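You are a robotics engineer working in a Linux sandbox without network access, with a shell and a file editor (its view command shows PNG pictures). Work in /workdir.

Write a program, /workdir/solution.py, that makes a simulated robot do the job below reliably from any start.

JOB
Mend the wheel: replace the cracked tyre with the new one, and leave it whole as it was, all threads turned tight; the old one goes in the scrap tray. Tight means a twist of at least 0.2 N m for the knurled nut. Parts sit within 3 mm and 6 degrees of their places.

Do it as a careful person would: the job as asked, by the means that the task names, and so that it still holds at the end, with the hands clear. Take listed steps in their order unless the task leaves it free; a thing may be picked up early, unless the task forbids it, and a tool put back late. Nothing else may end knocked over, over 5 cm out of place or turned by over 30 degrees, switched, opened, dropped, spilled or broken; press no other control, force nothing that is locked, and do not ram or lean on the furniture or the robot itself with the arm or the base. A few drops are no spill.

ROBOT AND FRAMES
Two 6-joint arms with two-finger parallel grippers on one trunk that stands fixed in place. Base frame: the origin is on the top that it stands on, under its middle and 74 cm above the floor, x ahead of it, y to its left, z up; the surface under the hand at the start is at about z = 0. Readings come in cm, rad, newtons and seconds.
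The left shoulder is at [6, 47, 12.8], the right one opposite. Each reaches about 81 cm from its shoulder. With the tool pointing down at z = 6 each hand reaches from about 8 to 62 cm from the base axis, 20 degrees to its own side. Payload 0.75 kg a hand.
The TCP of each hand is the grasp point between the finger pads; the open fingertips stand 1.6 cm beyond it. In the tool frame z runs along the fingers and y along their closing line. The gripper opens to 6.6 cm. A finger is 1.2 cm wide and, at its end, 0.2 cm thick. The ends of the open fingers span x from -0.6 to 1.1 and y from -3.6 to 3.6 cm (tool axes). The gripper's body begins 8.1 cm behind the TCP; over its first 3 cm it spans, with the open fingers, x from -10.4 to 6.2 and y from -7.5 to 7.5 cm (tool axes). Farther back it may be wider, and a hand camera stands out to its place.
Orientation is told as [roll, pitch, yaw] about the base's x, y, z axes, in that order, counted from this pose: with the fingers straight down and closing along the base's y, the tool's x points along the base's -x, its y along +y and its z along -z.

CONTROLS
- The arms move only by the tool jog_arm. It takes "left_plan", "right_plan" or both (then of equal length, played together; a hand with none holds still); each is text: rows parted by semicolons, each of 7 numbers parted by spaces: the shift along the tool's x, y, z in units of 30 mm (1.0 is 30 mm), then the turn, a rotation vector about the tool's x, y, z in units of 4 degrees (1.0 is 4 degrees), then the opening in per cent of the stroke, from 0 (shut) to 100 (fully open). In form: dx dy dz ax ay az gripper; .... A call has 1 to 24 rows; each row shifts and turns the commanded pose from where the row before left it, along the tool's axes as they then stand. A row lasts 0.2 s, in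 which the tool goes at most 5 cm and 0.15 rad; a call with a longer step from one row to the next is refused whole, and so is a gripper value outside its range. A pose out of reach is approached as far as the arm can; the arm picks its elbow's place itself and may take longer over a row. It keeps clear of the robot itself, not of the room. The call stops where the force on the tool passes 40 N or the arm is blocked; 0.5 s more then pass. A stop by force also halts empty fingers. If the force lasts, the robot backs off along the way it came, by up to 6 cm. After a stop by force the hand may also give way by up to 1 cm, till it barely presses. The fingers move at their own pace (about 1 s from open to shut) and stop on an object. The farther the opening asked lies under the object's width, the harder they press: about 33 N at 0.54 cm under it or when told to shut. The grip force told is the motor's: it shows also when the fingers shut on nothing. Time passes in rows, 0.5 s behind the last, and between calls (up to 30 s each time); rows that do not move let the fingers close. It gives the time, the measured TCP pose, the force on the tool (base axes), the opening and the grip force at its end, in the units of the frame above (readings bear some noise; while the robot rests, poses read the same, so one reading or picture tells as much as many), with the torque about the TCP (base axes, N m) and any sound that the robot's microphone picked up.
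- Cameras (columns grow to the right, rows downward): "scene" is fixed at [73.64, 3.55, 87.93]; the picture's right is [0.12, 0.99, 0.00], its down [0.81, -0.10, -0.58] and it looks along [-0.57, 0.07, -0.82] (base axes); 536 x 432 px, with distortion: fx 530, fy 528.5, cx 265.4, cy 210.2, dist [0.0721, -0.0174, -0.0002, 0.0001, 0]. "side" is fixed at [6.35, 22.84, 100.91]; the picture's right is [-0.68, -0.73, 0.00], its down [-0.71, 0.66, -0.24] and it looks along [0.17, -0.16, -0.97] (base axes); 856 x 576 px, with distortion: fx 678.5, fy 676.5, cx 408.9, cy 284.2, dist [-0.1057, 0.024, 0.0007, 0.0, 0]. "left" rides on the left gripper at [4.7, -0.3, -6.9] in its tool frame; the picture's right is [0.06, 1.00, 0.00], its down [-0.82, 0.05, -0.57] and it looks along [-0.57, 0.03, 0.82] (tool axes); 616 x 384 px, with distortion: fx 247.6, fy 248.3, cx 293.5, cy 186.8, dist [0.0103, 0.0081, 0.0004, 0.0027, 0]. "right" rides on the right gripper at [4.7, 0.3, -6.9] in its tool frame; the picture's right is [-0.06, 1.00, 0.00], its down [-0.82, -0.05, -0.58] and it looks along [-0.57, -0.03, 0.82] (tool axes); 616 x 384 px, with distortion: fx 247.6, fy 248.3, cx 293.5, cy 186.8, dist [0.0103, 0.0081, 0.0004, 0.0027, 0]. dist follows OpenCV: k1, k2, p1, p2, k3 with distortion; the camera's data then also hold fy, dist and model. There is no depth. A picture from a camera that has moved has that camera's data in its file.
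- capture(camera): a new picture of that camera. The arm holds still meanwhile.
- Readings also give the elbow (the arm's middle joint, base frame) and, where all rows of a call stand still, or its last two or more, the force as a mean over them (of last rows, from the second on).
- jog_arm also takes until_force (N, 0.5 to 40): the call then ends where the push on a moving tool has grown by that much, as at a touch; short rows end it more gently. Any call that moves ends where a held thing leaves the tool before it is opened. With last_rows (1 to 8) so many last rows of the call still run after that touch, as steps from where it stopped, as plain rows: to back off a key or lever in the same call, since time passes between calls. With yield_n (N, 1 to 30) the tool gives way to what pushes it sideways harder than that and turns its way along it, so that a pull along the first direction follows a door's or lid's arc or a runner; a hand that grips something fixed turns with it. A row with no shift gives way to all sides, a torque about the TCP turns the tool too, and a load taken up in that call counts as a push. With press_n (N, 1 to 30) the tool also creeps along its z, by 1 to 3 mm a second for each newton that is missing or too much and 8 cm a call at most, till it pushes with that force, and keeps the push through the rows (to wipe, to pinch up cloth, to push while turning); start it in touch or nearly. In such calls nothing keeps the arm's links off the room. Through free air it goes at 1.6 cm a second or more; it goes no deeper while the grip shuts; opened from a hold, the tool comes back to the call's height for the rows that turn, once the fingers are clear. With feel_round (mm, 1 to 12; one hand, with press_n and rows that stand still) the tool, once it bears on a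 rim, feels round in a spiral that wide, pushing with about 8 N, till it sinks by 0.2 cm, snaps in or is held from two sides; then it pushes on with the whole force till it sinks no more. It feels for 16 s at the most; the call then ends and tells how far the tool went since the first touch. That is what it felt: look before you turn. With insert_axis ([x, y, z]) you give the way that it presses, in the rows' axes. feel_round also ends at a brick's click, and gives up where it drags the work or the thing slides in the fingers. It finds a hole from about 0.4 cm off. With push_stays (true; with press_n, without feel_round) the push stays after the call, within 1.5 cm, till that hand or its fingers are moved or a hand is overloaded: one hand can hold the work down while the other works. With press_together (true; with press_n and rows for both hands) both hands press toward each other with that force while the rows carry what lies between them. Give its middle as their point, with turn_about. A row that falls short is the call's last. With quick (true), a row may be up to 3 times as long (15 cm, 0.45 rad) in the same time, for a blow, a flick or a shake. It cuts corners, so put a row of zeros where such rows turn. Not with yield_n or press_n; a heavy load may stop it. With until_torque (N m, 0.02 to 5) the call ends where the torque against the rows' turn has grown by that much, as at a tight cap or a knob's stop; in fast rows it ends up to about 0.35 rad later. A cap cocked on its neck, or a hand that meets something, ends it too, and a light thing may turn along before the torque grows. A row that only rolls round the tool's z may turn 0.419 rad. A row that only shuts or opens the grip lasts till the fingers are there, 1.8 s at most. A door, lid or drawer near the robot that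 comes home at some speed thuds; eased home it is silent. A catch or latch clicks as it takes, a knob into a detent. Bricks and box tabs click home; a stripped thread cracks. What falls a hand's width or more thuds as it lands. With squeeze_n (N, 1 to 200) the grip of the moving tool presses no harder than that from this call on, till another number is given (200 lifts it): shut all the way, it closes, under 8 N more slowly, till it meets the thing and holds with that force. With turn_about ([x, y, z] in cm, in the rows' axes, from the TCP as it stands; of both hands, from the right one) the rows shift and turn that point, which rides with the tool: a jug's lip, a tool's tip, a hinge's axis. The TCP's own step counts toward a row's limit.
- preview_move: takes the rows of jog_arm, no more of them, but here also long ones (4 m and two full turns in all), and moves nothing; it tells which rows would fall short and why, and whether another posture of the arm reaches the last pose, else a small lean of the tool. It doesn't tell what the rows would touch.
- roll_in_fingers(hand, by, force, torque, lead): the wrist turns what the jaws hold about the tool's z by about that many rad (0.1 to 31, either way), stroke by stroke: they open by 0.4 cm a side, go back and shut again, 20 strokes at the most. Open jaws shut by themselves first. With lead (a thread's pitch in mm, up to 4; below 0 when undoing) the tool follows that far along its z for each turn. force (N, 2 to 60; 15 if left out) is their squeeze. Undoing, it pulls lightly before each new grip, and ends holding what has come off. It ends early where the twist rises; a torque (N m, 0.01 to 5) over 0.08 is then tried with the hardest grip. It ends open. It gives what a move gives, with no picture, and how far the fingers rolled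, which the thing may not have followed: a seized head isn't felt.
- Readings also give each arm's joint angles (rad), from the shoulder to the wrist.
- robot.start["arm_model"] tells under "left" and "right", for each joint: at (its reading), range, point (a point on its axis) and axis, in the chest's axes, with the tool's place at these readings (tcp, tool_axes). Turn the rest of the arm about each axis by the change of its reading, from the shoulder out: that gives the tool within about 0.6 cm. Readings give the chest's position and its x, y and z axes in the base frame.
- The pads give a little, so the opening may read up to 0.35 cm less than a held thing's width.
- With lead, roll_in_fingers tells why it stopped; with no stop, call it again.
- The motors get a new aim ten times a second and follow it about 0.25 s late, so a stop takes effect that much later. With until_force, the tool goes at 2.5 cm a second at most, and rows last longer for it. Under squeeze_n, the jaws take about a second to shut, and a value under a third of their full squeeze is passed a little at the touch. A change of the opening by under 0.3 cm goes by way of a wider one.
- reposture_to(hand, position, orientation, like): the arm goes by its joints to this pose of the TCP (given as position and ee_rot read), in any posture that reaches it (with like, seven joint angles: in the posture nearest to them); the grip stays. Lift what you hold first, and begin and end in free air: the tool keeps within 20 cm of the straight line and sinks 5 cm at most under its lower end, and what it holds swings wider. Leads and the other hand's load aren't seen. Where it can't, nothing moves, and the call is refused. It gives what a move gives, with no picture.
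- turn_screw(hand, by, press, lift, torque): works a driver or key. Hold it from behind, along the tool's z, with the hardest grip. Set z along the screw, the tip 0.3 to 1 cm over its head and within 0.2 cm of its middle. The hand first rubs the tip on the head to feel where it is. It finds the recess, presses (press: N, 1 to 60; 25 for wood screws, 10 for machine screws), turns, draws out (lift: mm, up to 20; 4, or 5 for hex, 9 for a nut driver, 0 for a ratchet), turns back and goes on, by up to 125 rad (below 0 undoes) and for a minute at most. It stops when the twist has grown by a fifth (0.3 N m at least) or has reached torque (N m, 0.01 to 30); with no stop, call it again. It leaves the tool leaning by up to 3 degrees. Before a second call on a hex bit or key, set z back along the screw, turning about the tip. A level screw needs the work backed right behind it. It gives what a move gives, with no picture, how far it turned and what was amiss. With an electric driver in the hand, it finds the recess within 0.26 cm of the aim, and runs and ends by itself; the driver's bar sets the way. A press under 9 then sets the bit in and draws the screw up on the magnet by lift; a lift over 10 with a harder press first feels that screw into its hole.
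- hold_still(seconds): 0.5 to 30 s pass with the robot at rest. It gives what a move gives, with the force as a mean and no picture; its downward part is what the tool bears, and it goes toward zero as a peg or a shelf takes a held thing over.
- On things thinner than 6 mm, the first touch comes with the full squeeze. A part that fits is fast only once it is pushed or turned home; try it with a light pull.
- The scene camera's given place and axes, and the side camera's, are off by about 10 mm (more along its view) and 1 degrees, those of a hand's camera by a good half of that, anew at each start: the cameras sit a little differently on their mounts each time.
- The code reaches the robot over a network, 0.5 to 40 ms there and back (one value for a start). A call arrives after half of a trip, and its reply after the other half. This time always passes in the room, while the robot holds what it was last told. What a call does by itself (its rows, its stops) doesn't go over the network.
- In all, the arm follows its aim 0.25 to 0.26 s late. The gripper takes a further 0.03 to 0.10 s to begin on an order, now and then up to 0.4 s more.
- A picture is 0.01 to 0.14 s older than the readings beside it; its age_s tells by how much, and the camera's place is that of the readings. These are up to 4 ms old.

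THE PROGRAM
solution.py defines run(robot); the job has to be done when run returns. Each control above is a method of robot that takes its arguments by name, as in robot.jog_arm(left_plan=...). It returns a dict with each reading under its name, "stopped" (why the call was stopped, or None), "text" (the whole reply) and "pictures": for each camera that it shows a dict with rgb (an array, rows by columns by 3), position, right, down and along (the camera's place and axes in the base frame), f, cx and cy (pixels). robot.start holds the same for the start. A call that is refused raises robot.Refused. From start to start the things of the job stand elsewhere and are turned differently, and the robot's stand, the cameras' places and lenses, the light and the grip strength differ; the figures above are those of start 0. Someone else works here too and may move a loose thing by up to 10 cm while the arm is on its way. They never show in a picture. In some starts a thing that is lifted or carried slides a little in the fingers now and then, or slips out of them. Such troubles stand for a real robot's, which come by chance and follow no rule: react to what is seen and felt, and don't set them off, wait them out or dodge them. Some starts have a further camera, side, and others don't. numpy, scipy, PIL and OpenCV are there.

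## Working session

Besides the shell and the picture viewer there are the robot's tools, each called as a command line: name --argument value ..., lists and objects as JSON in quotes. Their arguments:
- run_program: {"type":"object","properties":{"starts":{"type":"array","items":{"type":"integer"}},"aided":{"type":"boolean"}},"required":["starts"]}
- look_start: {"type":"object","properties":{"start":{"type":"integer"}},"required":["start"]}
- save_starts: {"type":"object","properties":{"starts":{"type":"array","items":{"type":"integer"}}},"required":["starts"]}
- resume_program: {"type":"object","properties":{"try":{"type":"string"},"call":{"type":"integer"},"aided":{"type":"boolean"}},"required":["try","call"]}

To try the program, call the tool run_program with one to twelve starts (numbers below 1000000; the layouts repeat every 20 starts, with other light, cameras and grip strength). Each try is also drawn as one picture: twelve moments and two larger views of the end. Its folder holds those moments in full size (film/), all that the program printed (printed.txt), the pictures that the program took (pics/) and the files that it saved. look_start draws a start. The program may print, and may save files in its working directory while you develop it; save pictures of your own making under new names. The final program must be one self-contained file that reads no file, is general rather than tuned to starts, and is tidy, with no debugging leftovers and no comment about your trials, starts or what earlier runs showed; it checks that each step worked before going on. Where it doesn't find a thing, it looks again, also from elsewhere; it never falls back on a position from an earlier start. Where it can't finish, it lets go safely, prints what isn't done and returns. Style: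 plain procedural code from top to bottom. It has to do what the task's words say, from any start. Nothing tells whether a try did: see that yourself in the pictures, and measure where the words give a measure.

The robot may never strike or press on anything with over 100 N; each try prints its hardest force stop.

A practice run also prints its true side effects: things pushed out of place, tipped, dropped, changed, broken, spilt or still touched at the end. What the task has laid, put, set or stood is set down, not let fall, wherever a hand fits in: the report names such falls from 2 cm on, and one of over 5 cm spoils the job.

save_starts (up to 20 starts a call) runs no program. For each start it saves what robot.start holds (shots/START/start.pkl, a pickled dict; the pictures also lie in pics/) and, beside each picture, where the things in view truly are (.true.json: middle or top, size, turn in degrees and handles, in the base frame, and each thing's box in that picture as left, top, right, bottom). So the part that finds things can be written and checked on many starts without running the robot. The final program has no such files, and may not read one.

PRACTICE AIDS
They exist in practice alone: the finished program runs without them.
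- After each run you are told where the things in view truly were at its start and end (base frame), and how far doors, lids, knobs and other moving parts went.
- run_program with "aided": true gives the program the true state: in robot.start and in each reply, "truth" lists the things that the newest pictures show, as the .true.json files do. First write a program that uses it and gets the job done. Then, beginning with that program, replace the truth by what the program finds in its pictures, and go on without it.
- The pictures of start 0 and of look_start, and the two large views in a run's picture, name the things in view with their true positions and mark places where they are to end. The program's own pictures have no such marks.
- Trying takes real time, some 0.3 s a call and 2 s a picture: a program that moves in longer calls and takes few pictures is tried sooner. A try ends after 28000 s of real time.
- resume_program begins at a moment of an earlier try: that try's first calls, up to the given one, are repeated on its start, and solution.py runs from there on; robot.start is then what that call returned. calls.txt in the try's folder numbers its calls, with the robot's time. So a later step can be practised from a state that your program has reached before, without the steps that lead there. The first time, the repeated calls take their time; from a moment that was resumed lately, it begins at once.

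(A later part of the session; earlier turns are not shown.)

View /workdir/v/scenes0.png

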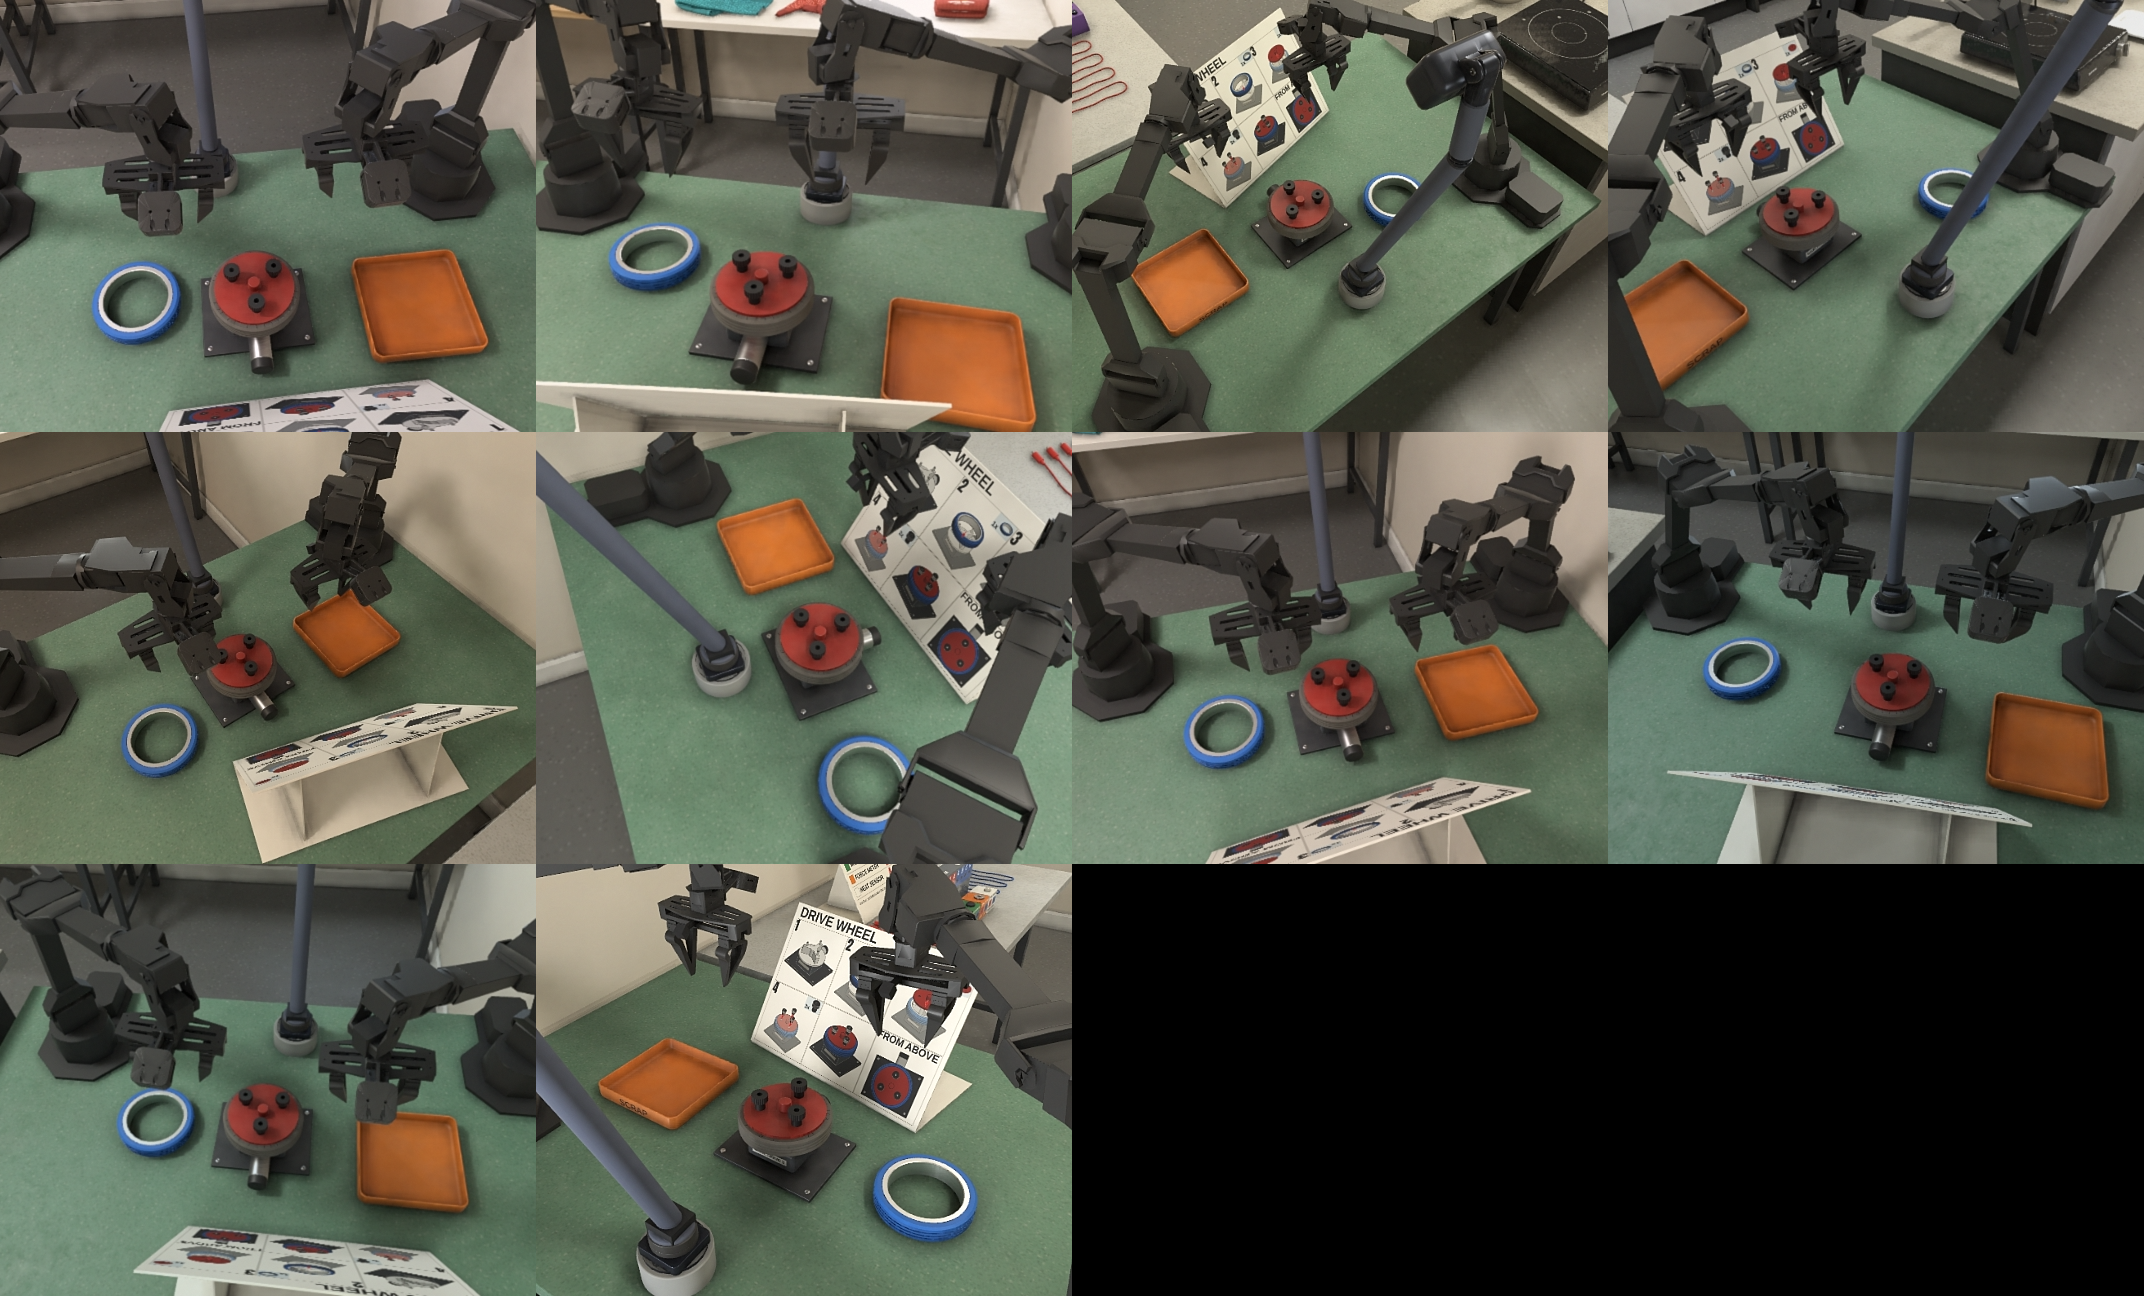

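View /workdir/v/scenes1.png

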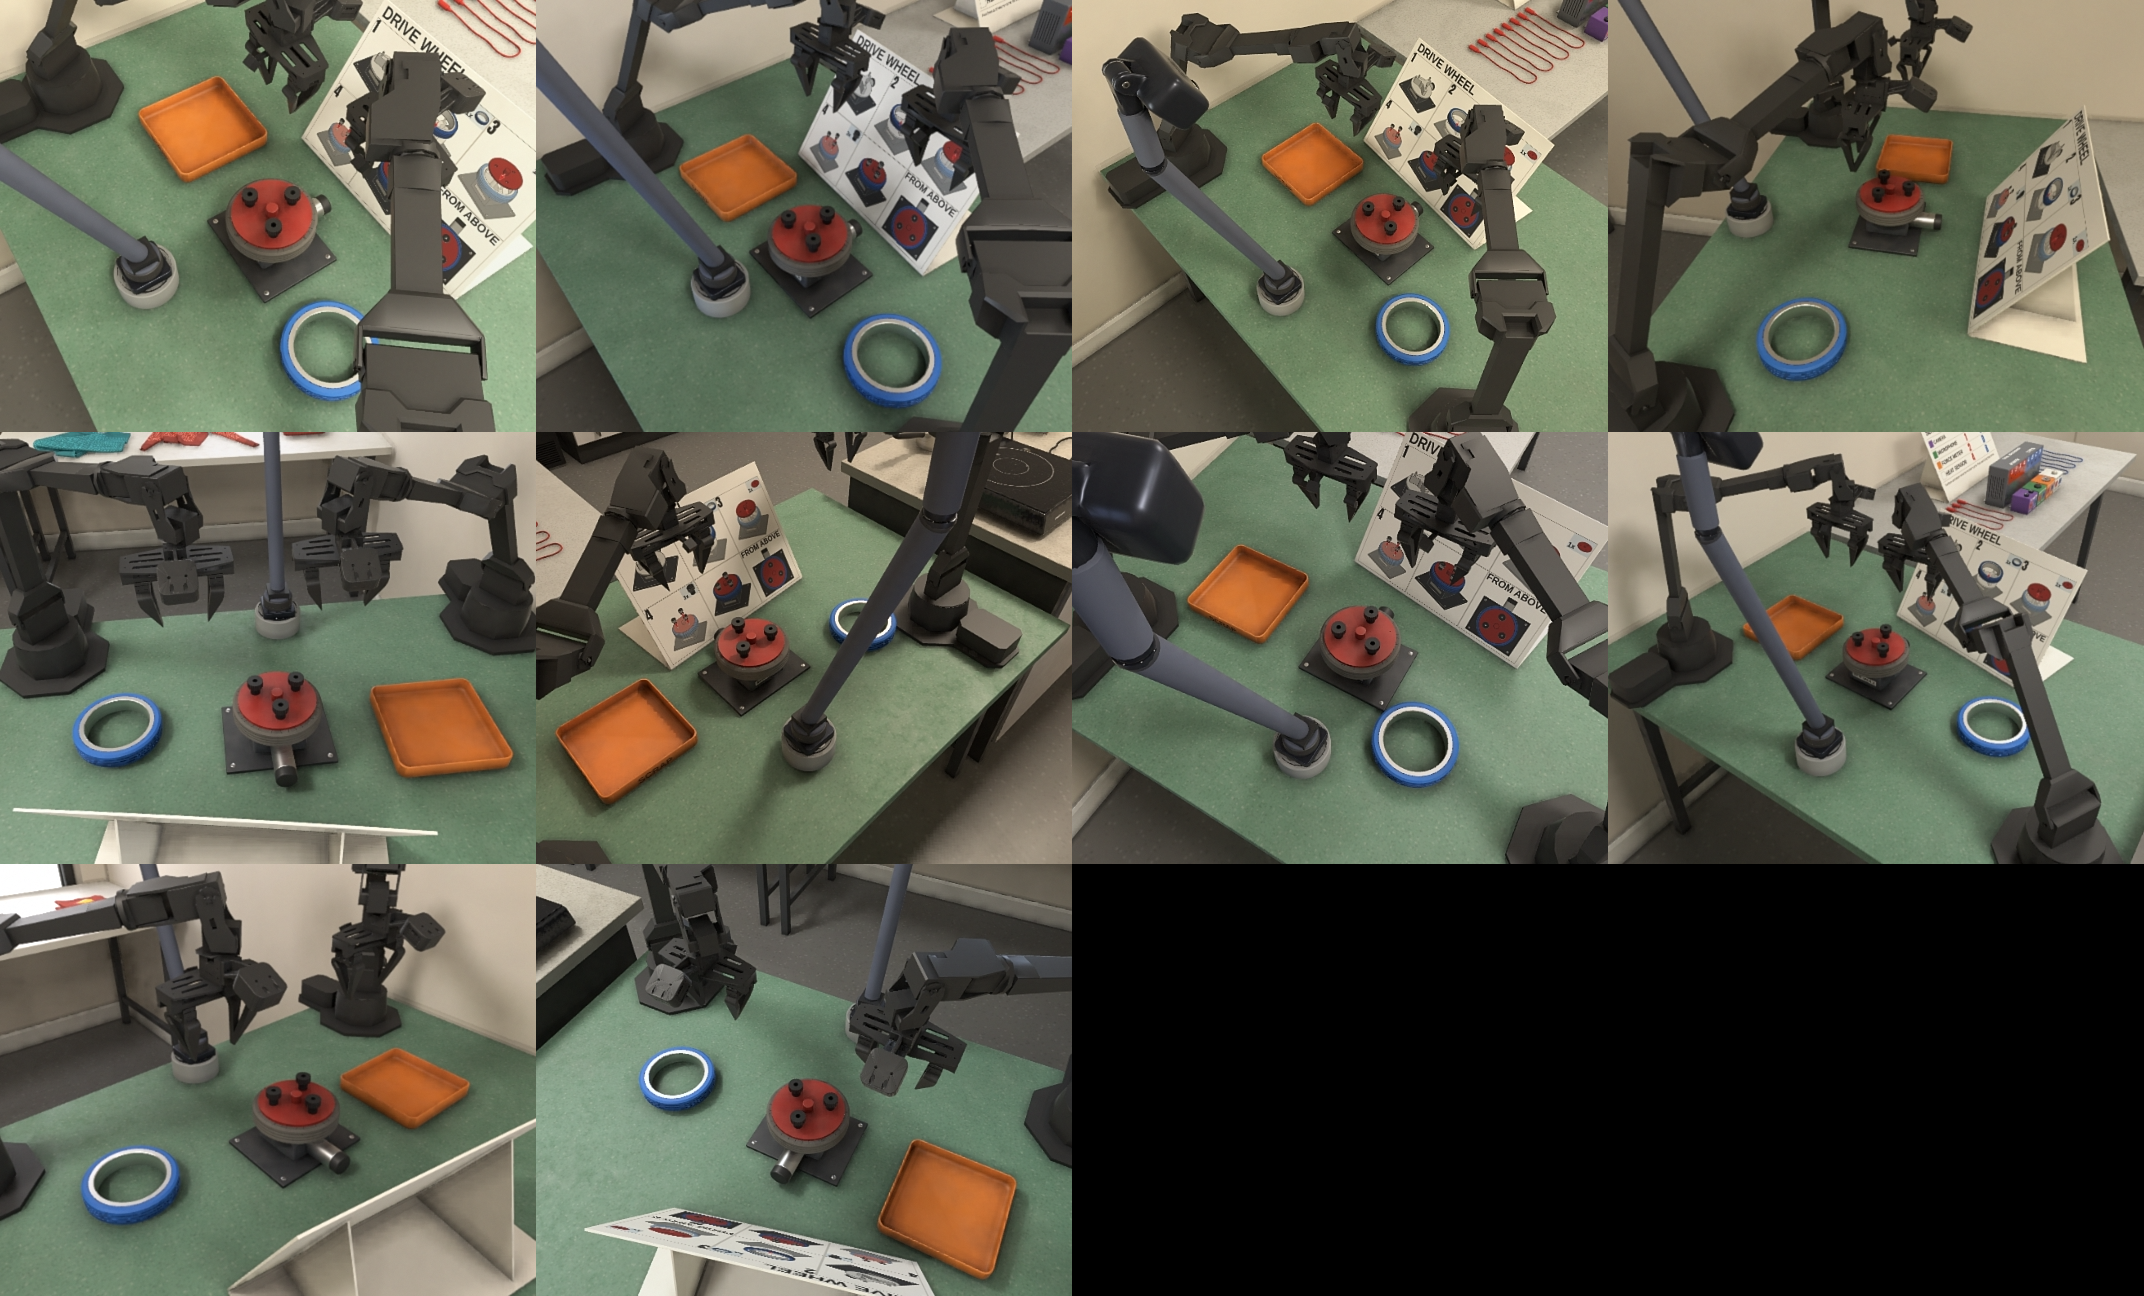

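View /workdir/v/a.png

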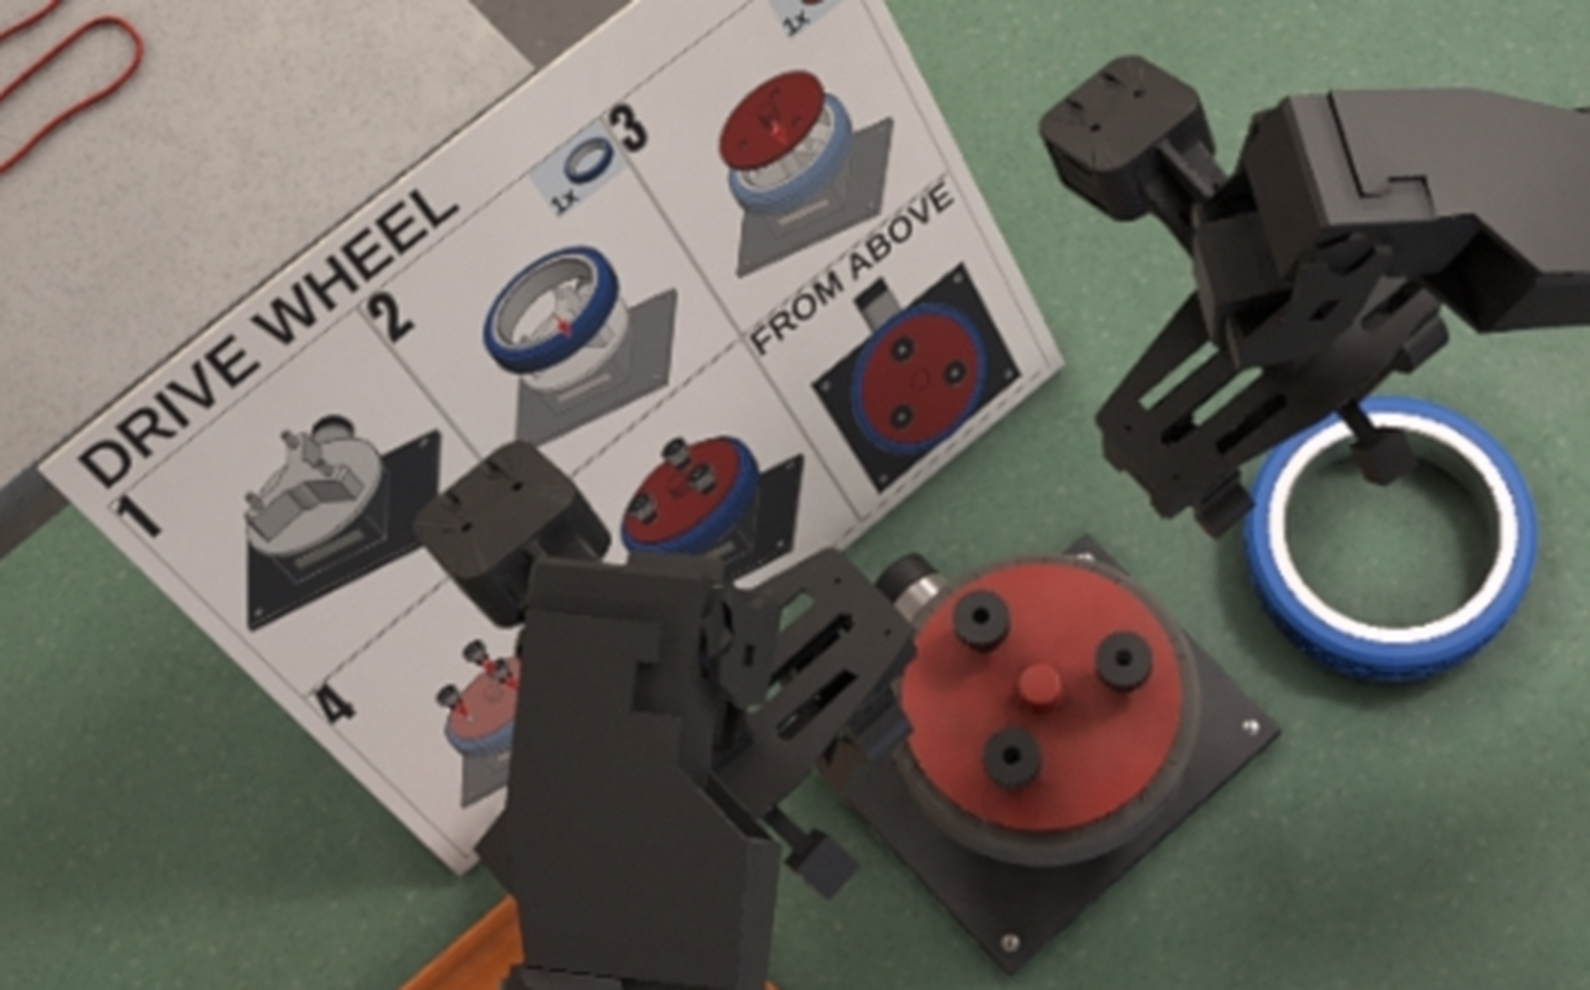

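```bash
cd /workdir; python3 -c "
from PIL import Image
for k in range(2):
    W=Image.new('RGB',(616*3,384*4))
    for i in range(6):
        s=k*6+i
        for j,c in enumerate(['left','right']):
            im=Image.open(f'shots/{s}/pics/000_{c}.png')
            W.paste(im,((i%3)*616,((i//3)*2+j)*384))
    W.save(f'v/hands{k}.png')
W=Image.new('RGB',(535*4,360*5))
for s in range(20):
    im=Image.open(f'shots/{s}/pics/000_side.png')
    W.paste(im.resize((535,360),Image.LANCZOS),((s%4)*535,(s//4)*360))
W.save('v/sides.png')
"
```

```text
(no output)
```

View /workdir/v/hands0.png

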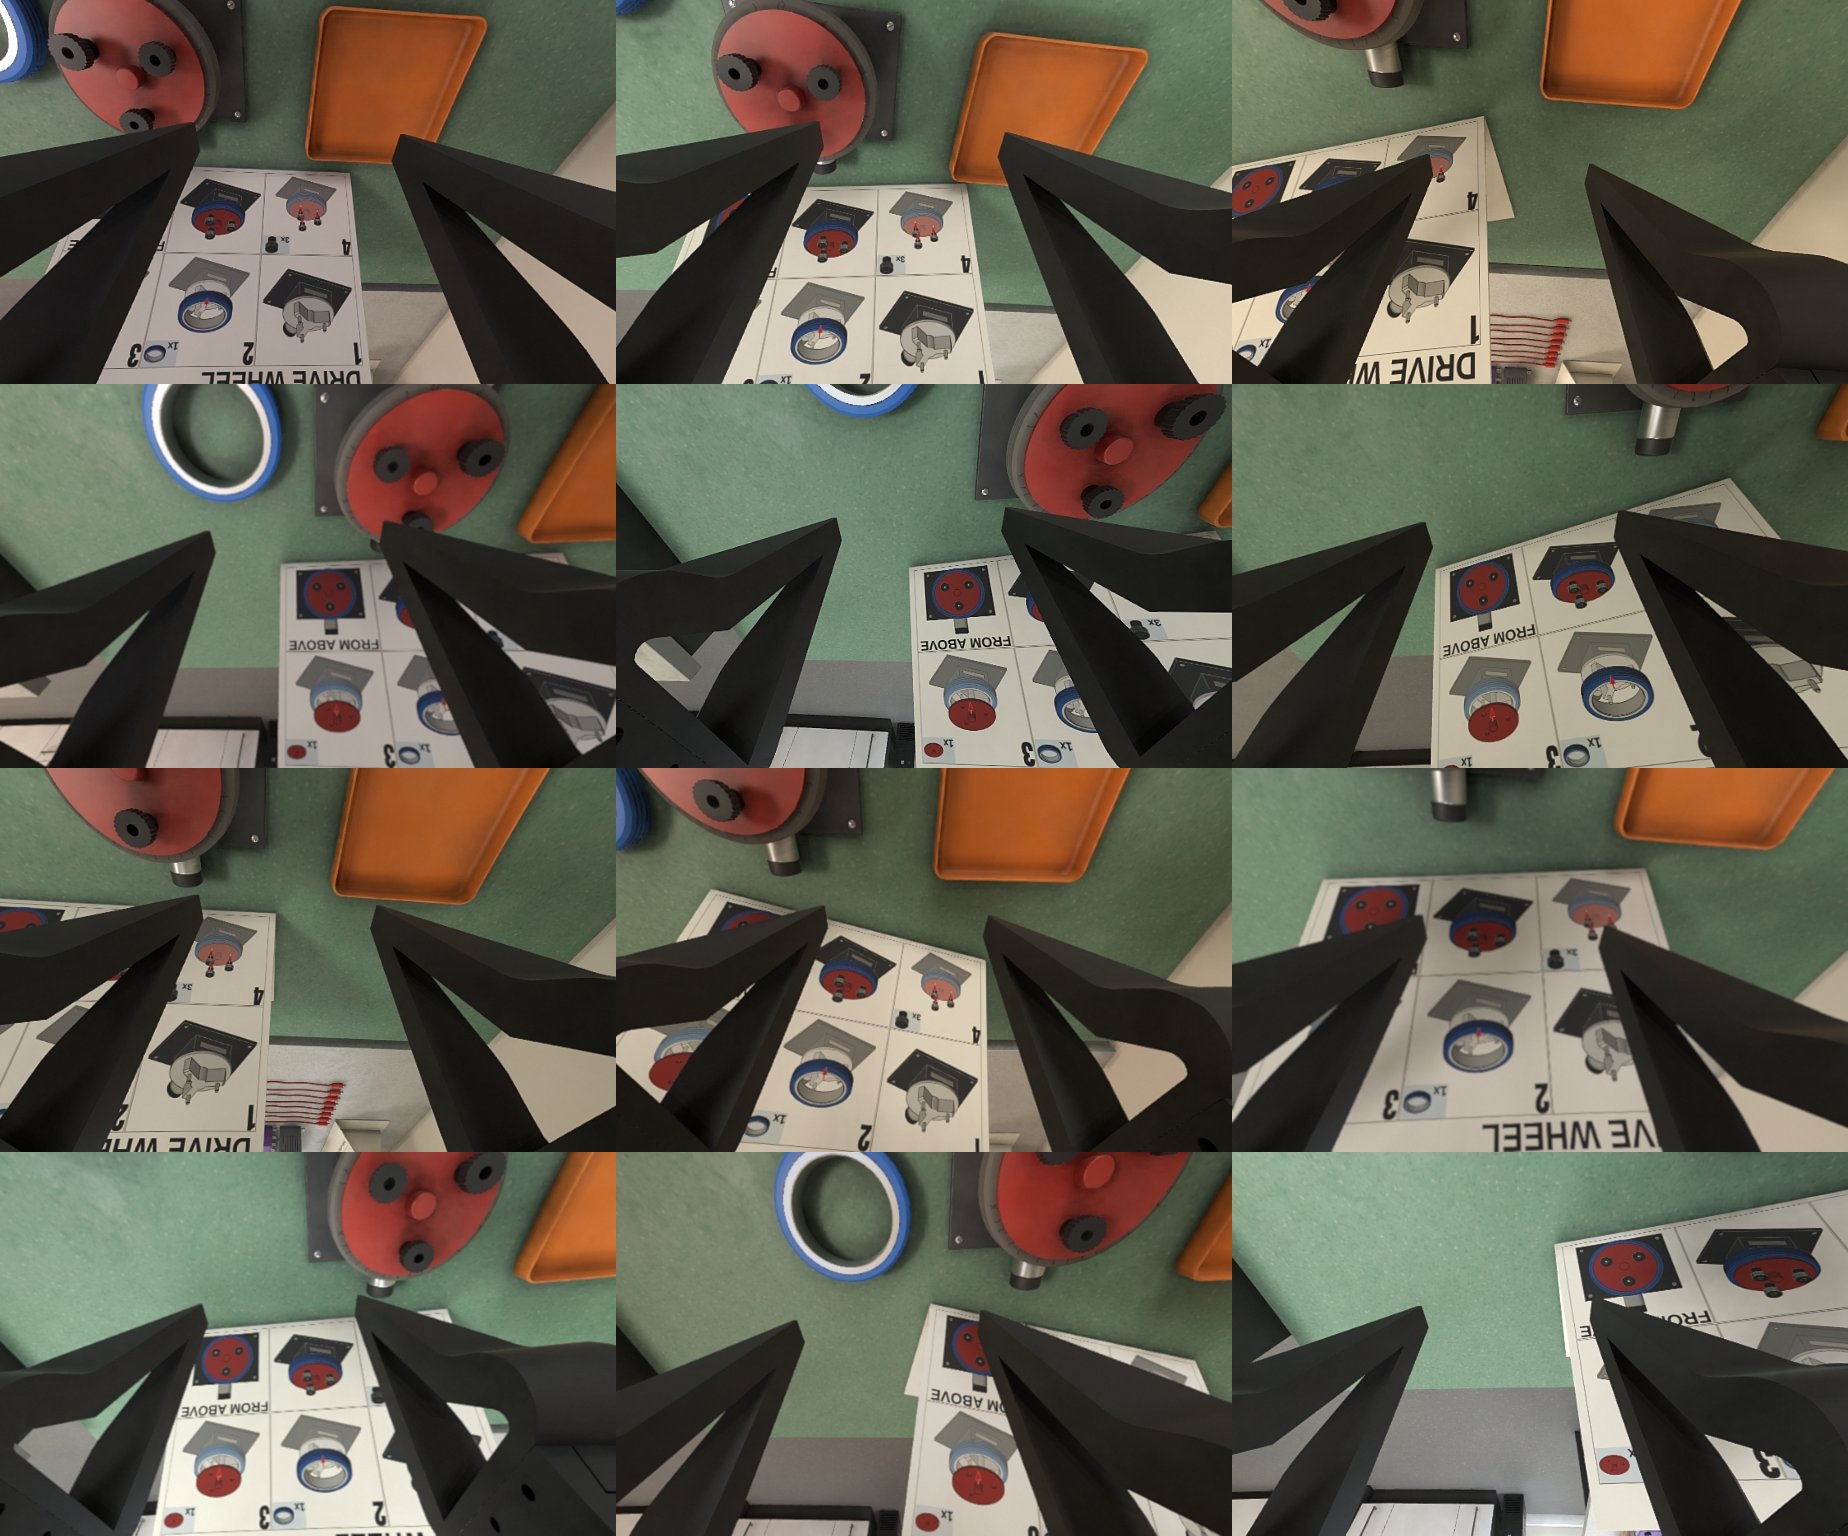

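View /workdir/v/sides.png

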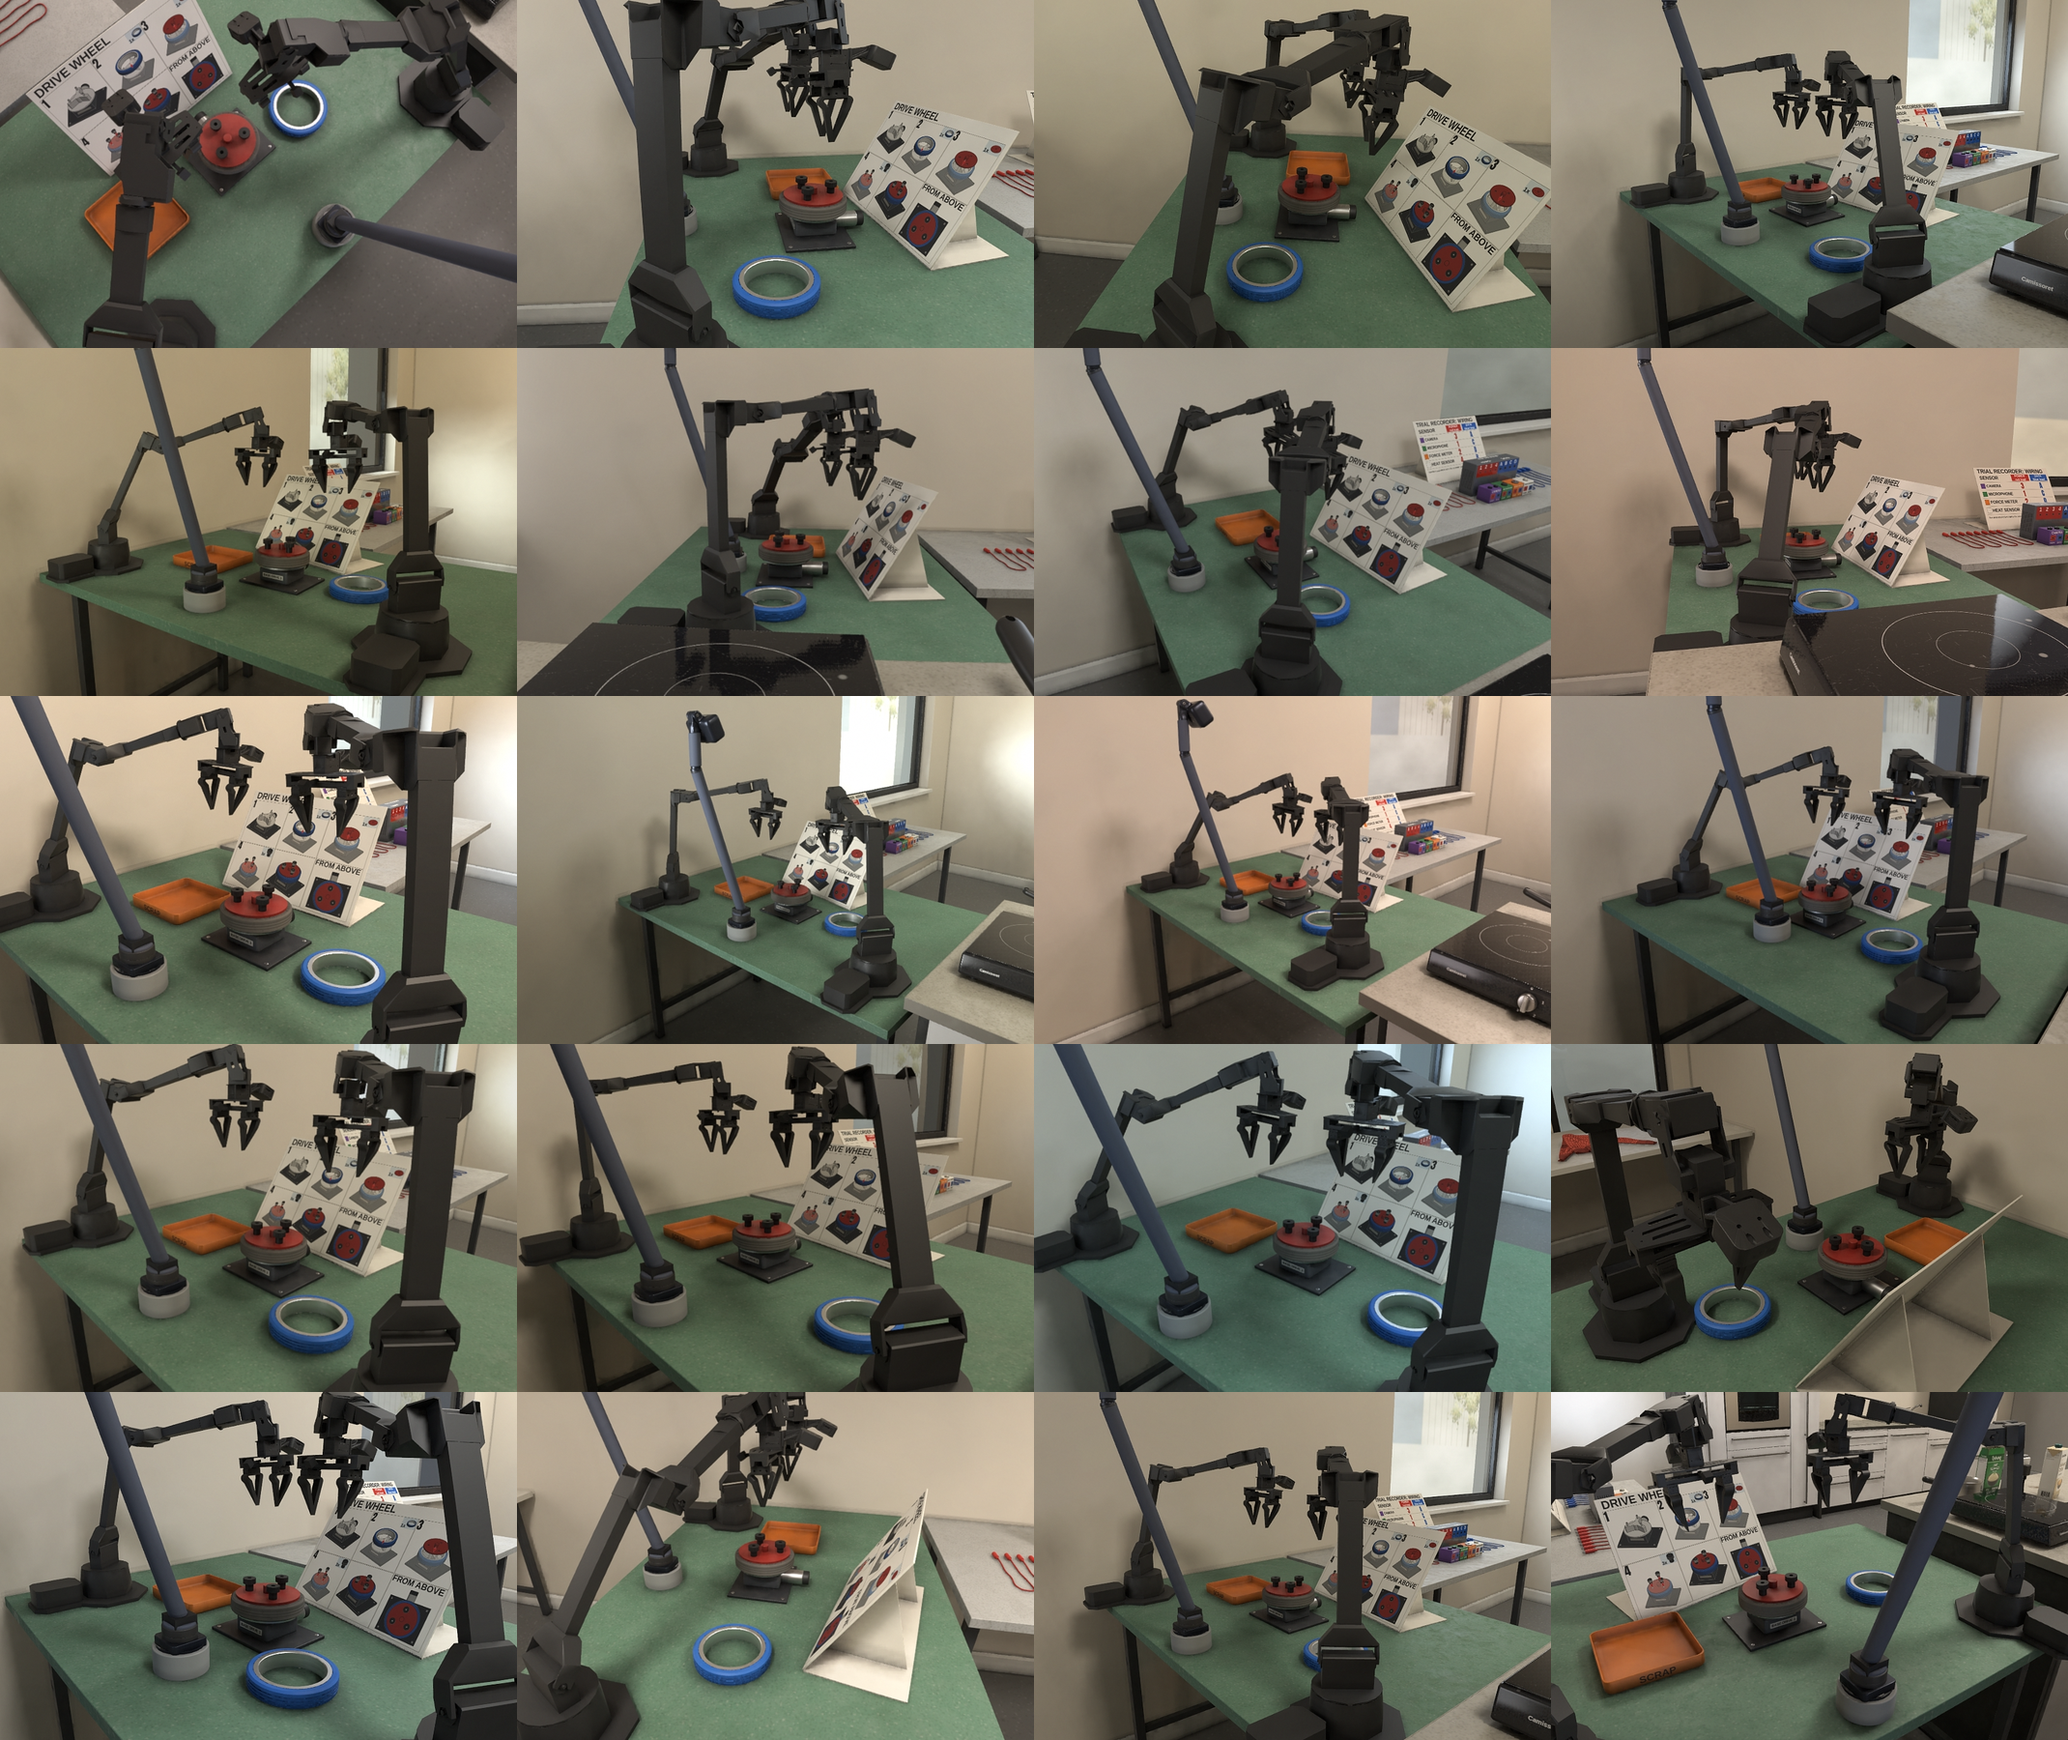

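```bash
cd /workdir; mkdir -p exp; cat > exp/base.py <<'EOF'
import numpy as np, cv2, pickle, time, os, sys
from scipy.spatial.transform import Rotation as Rot
np.set_printoptions(precision=3, suppress=True, linewidth=160)
R0 = np.diag([-1.0, 1.0, -1.0])
LOG = []
CMD = {}
GRIP = {'left': 100, 'right': 100}
def rot(rpy): return Rot.from_euler('xyz', rpy).as_matrix() @ R0
def pose(r, h): return np.array(r[h + '_position'], float), rot(r[h + '_ee_rot'])
def keep(tag, r):
    LOG.append((tag, r, {k: (v[0].copy(), v[1].copy()) for k, v in CMD.items()}))
    return r
def dump(name='log.pkl'): pickle.dump(LOG, open(name, 'wb'))
def rows_to(p0, Ra, p1, Rb, g, step=2.5, astep=0.12, n=None):
    rv = Rot.from_matrix(Ra.T @ Rb).as_rotvec()
    if n is None: n = int(max(1, np.ceil(np.linalg.norm(p1 - p0) / step), np.ceil(np.linalg.norm(rv) / astep)))
    rows = []; R = Ra
    for i in range(n):
        d = R.T @ (p1 - p0) / n
        rows.append(list(d / 3.0) + list(np.degrees(rv / n) / 4.0) + [g])
        R = R @ Rot.from_rotvec(rv / n).as_matrix()
    return rows
def text(rows): return '; '.join(' '.join('%.5f' % v for v in r) for r in rows)
def go(robot, h, p, R=None, g=None, step=2.5, tag='go', n=None, **kw):
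    p0, Ra = CMD[h]
    if R is None: R = Ra
    if g is not None: GRIP[h] = g
    rows = rows_to(p0, Ra, np.array(p, float), R, GRIP[h], step, n=n)
    CMD[h] = (np.array(p, float), R)
    for i in range(0, len(rows), 24):
        r = robot.jog_arm(**{h + '_plan': text(rows[i:i + 24])}, **kw)
    keep(tag, r)
    q, Q = pose(r, h)
    print(tag, 't=%.1f' % r['clock'], 'cmd', CMD[h][0], 'err', q - CMD[h][0], 'rot', np.degrees(Rot.from_matrix(Q @ R.T).as_rotvec()), 'F', r[h + '_ft_force'], 'T', r[h + '_ft_torque'], 'gap', r[h + '_finger_gap'], r[h + '_finger_force'], r['stopped'] or '')
    return r
def init(robot):
    for h in GRIP: CMD[h] = pose(robot.start, h)
    keep('start', robot.start)
def yaw(a, tilt=0.0): return Rot.from_euler('z', a, degrees=True).as_matrix() @ Rot.from_euler('y', tilt, degrees=True).as_matrix() @ R0
EOF
cat > exp/e1.py <<'EOF'
def run(robot):
    init(robot)
    print(os.getcwd(), os.listdir('.'), [a for a in dir(robot) if not a.startswith('_')], os.path.exists('/workdir/exp'))
    print(robot.start.keys())
    print(robot.start.get('truth'))
    W = np.array([31.5, 5.5, 0])
    t = time.time()
    r = go(robot, 'left', [28, 35, 30], yaw(0))
    print(time.time() - t, r.keys(), r['pictures'].keys()); print(r['text'])
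    for p, a, tl in [([0, 0, 27], 0, 0), ([2, 0, 20], 0, 0), ([2, 0, 16], 0, 0), ([0, 0, 16], 60, 0), ([0, 0, 16], 120, 0), ([0, 0, 20], 60, 25), ([-2, 0, 20], 0, 25)]:
        r = go(robot, 'right', W + p, yaw(a, tl))
        t = time.time()
        r = keep('cap', robot.capture(camera='right'))
        print(time.time() - t, r['right_joint angles'])
    print(r['text'])
    r = go(robot, 'right', W + [0, 0, 20], yaw(0))
    for d in ([.1, 0, 0],) * 6 + ([-.1, 0, 0],) * 8 + ([0, .1, 0],) * 6 + ([0, -.1, 0],) * 8 + ([0, 0, .1],) * 6 + ([0, 0, -.1],) * 8:
        go(robot, 'right', CMD['right'][0] + d)
    dump()
EOF
cat exp/base.py exp/e1.py > solution.py
```

```text
(no output)
```

run_program --starts '[0]' --aided true

```text
start 0: the program crashed; ended at 3 s after 3 calls; force stops 0; side effects: none; picture: runs/002_start0/film.png
truly, at the start (base frame, cm): new tyre middle [27.8, -15.2, 1.5], turned -81.0 degrees; clamp plate middle [31.5, 5.5, 9.9], turned -90.0 degrees; knurled nut middle [35.5, 5.5, 10.7], turned -90.0 degrees; knurled nut middle [29.5, 9.0, 10.7], turned -90.0 degrees; knurled nut middle [29.5, 2.0, 10.7], turned -90.0 degrees; cracked tyre middle [31.5, 5.5, 7.3], turned -90.0 degrees; scrap top [34.0, 33.5, 0.4], turned -90.0 degrees; scrap tray middle [34.0, 33.5, 1.5], turned -90.0 degrees; leaflet middle [56.7, 11.2, 13.3], turned -90.0 degrees
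truly, at the end (base frame, cm): new tyre middle [27.8, -15.2, 1.5], turned -81.0 degrees; clamp plate middle [31.5, 5.5, 9.9], turned -90.0 degrees; knurled nut middle [35.5, 5.5, 10.7], turned -90.0 degrees; knurled nut middle [29.5, 9.0, 10.7], turned -90.0 degrees; knurled nut middle [29.5, 2.0, 10.7], turned -90.0 degrees; cracked tyre middle [31.5, 5.5, 7.3], turned -90.0 degrees; scrap top [34.0, 33.5, 0.4], turned -90.0 degrees; scrap tray middle [34.0, 33.5, 1.5], turned -90.0 degrees; leaflet middle [56.7, 11.2, 13.3], turned -90.0 degrees
nut', 'centre': [29.5, 2.0, 10.7], 'size': [2.7, 2.7, 2.7], 'yaw': -90.0, 'tilt': 0, 'foot_top_z': [9.3, 12.0]}, {'name': 'cracked tyre', 'centre': [31.5, 5.5, 7.3], 'size': [15.2, 15.2, 3.0], 'yaw': -90.0, 'tilt': 0, 'foot_top_z': [5.8, 8.8]}, {'name': 'scrap', 'top': [34.0, 33.5, 0.4], 'size': [18.4, 18.4], 'yaw': -90.0}, {'name': 'scrap tray', 'centre': [34.0, 33.5, 1.5], 'size': [19.0, 19.0, 3.0], 'yaw': -90.0, 'tilt': 0, 'foot_top_z': [0.0, 3.0]}, {'name': 'leaflet', 'centre': [56.7, 11.2, 13.3], 'size': [42.0, 19.3, 26.5], 'yaw': -90.0, 'tilt': 0, 'foot_top_z': [0.0, 26.5]}]
go t=1.8 cmd [28. 35. 30.] err [ 0.12 -0.07 -0.02] rot [-0.229 -0.001  0.286] F [4.1, -1.3, 2.9] T [0.12, 0.02, 0.02] gap 6.6 0.2 
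1.5680515766143799 dict_keys(['stopped', 'text', 'clock', 'left_position', 'left_ee_rot', 'left_ft_force', 'left_ft_torque', 'left_finger_gap', 'left_finger_force', 'left_joint angles', 'left_elbow', 'right_position', 'right_ee_rot', 'right_ft_force', 'right_ft_torque', 'right_finger_gap', 'right_finger_force', 'right_joint angles', 'right_elbow', "left joints allow a turn about the tool's z of", 'chest position', 'chest axes', 'truth', 'pictures']) dict_keys([])
clock: 1.8
left_position: [28.12, 34.93, 29.98]
left_ee_rot: [-0.004, 0.0, 0.005]
left_ft_force: [4.1, -1.3, 2.9]
left_ft_torque: [0.12, 0.02, 0.02]
left_finger_gap: 6.6
left_finger_force: 0.2
left_joint angles: [0.497, -0.328, 0.0, 1.669, 0.003, 1.799, 0.503]
left_elbow: [2.54, 49.01, 42.84]
right_position: [28.27, -5.77, 26.9]
right_ee_rot: [-0.016, 0.009, 0.006]
right_ft_force: [-2.4, -5.3, -2.7]
right_ft_torque: [0.11, 0.03, -0.01]
right_finger_gap: 6.59
right_finger_force: 0.0
right_joint angles: [1.075, 0.473, 0.0, 0.756, 0.002, 1.932, 1.07]
right_elbow: [14.94, -30.32, 36.66]
left joints allow a turn about the tool's z of: [3.491, -2.443]
chest position: [0.01, 0.0, 12.8]
chest axes: [[1.0, 0.0, 0.0], [0.0, 1.0, 0.0], [0.0, 0.0, 1.0]]
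go t=2.7 cmd [31.5  5.5 27. ] err [-2.35 -8.44  0.2 ] rot [-0.172  0.171  0.287] F [-1.4, -2.7, 0.7] T [0.06, -0.05, 0.02] gap 6.59 0.0 
Traceback (most recent call last):
  File "solution.py", line 53, in run
    print(time.time() - t, r['right_joint angles'])
                           ~^^^^^^^^^^^^^^^^^^^^^^
KeyError: 'right_joint angles'
```

```bash
cd /workdir; ls -R runs/002_start0; cat runs/002_start0/calls.txt | cut -c1-300; head -c 700 runs/002_start0/printed.txt; ls; cat runs/002_start0/pics/*right.json | head -5
```

```text
runs/002_start0:
calls.txt
film
film.png
pics
printed.txt
solution.py

runs/002_start0/film:
00_0s.png
01_0s.png
02_0s.png
03_0s.png
04_0s.png
05_0s.png
06_3s.png
07_3s.png
08_3s.png
09_3s.png
10_3s.png
11_3s.png

runs/002_start0/pics:
000_left.json
000_left.png
000_right.json
000_right.png
000_scene.json
000_scene.png
000_side.json
000_side.png
003_right.json
003_right.png
1 1.8 s jog_arm
2 2.7 s jog_arm
3 2.7 s capture
/workdir/runs/002_start0 ['.link', 'solution.py', 'printed.txt', 'pics'] ['Refused', 'start'] True
dict_keys(['stopped', 'text', 'clock', 'left_position', 'left_ee_rot', 'left_ft_force', 'left_ft_torque', 'left_finger_gap', 'left_finger_force', 'left_joint angles', 'left_elbow', 'right_position', 'right_ee_rot', 'right_ft_force', 'right_ft_torque', 'right_finger_gap', 'right_finger_force', 'right_joint angles', 'right_elbow', 'chest position', 'chest axes', 'truth', 'pictures', 'arm_model'])
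[{'name': 'new tyre', 'centre': [27.8, -15.2, 1.5], 'size': [15.2, 15.2, 3.0], 'yaw': -81.0, 'tilt': 0, 'foot_top_z': [0.0, 3.0]}, {'name': 'clamp plate', 'centre': [31.5, 5.5, 9.9], 'size': [13.2, 13.0,exp
pics
runs
shots
solution.py
start0
v
{"position": [23.69, -5.38, 33.75], "right": [0.0542, 0.9984, -0.0145], "down": [0.8219, -0.0364, 0.5685], "along": [0.567, -0.0428, -0.8226], "f": 247.6, "cx": 293.5, "cy": 186.8, "fy": 248.3, "dist": [0.0103, 0.0081, 0.0004, 0.0027, 0], "model": "radial", "age_s": 0.036}{"position": [24.51, -2.67, 34.04], "right": [0.0542, 0.9985, -0.0046], "down": [0.8192, -0.0419, 0.572], "along": [0.5709, -0.0347, -0.8203], "f": 247.6, "cx": 293.5, "cy": 186.8, "fy": 248.3, "dist": [0.0103, 0.0081, 0.0004, 0.0027, 0], "model": "radial", "age_s": 0.051}
```

```bash
cd /workdir; cat > exp/e1.py <<'EOF'
def run(robot):
    init(robot)
    W = np.array([31.5, 5.5, 0])
    h = 'left'
    r = go(robot, 'right', [25, -25, 26], yaw(0))
    for p, a, tl in [([0, 3, 24], 0, 0), ([0, 0, 20], 0, 0), ([0, 0, 16], 0, 0), ([0, 0, 16], -60, 0), ([0, 0, 16], -120, 0), ([0, 0, 20], -60, 0), ([0, 0, 20], -60, 25), ([0, 0, 20], -60, -25)]:
        r = go(robot, h, W + p, yaw(a, tl))
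        print(r[h+'_joint angles'])
        t = time.time()
        r = keep('cap', robot.capture(camera=h))
    print(r['text'], r.keys())
    r = go(robot, h, W + [0, 0, 18], yaw(-60))
    for d in ([.1, 0, 0],) * 6 + ([-.1, 0, 0],) * 8 + ([0, .1, 0],) * 6 + ([0, -.1, 0],) * 8 + ([0, 0, .1],) * 6 + ([0, 0, -.1],) * 8:
        go(robot, h, CMD[h][0] + d)
    for g in (80, 60, 40, 20, 0):
        go(robot, h, CMD[h][0], g=g)
        keep('cap', robot.capture(camera=h))
    dump()
EOF
cat exp/base.py exp/e1.py > solution.py
```

```text
(no output)
```

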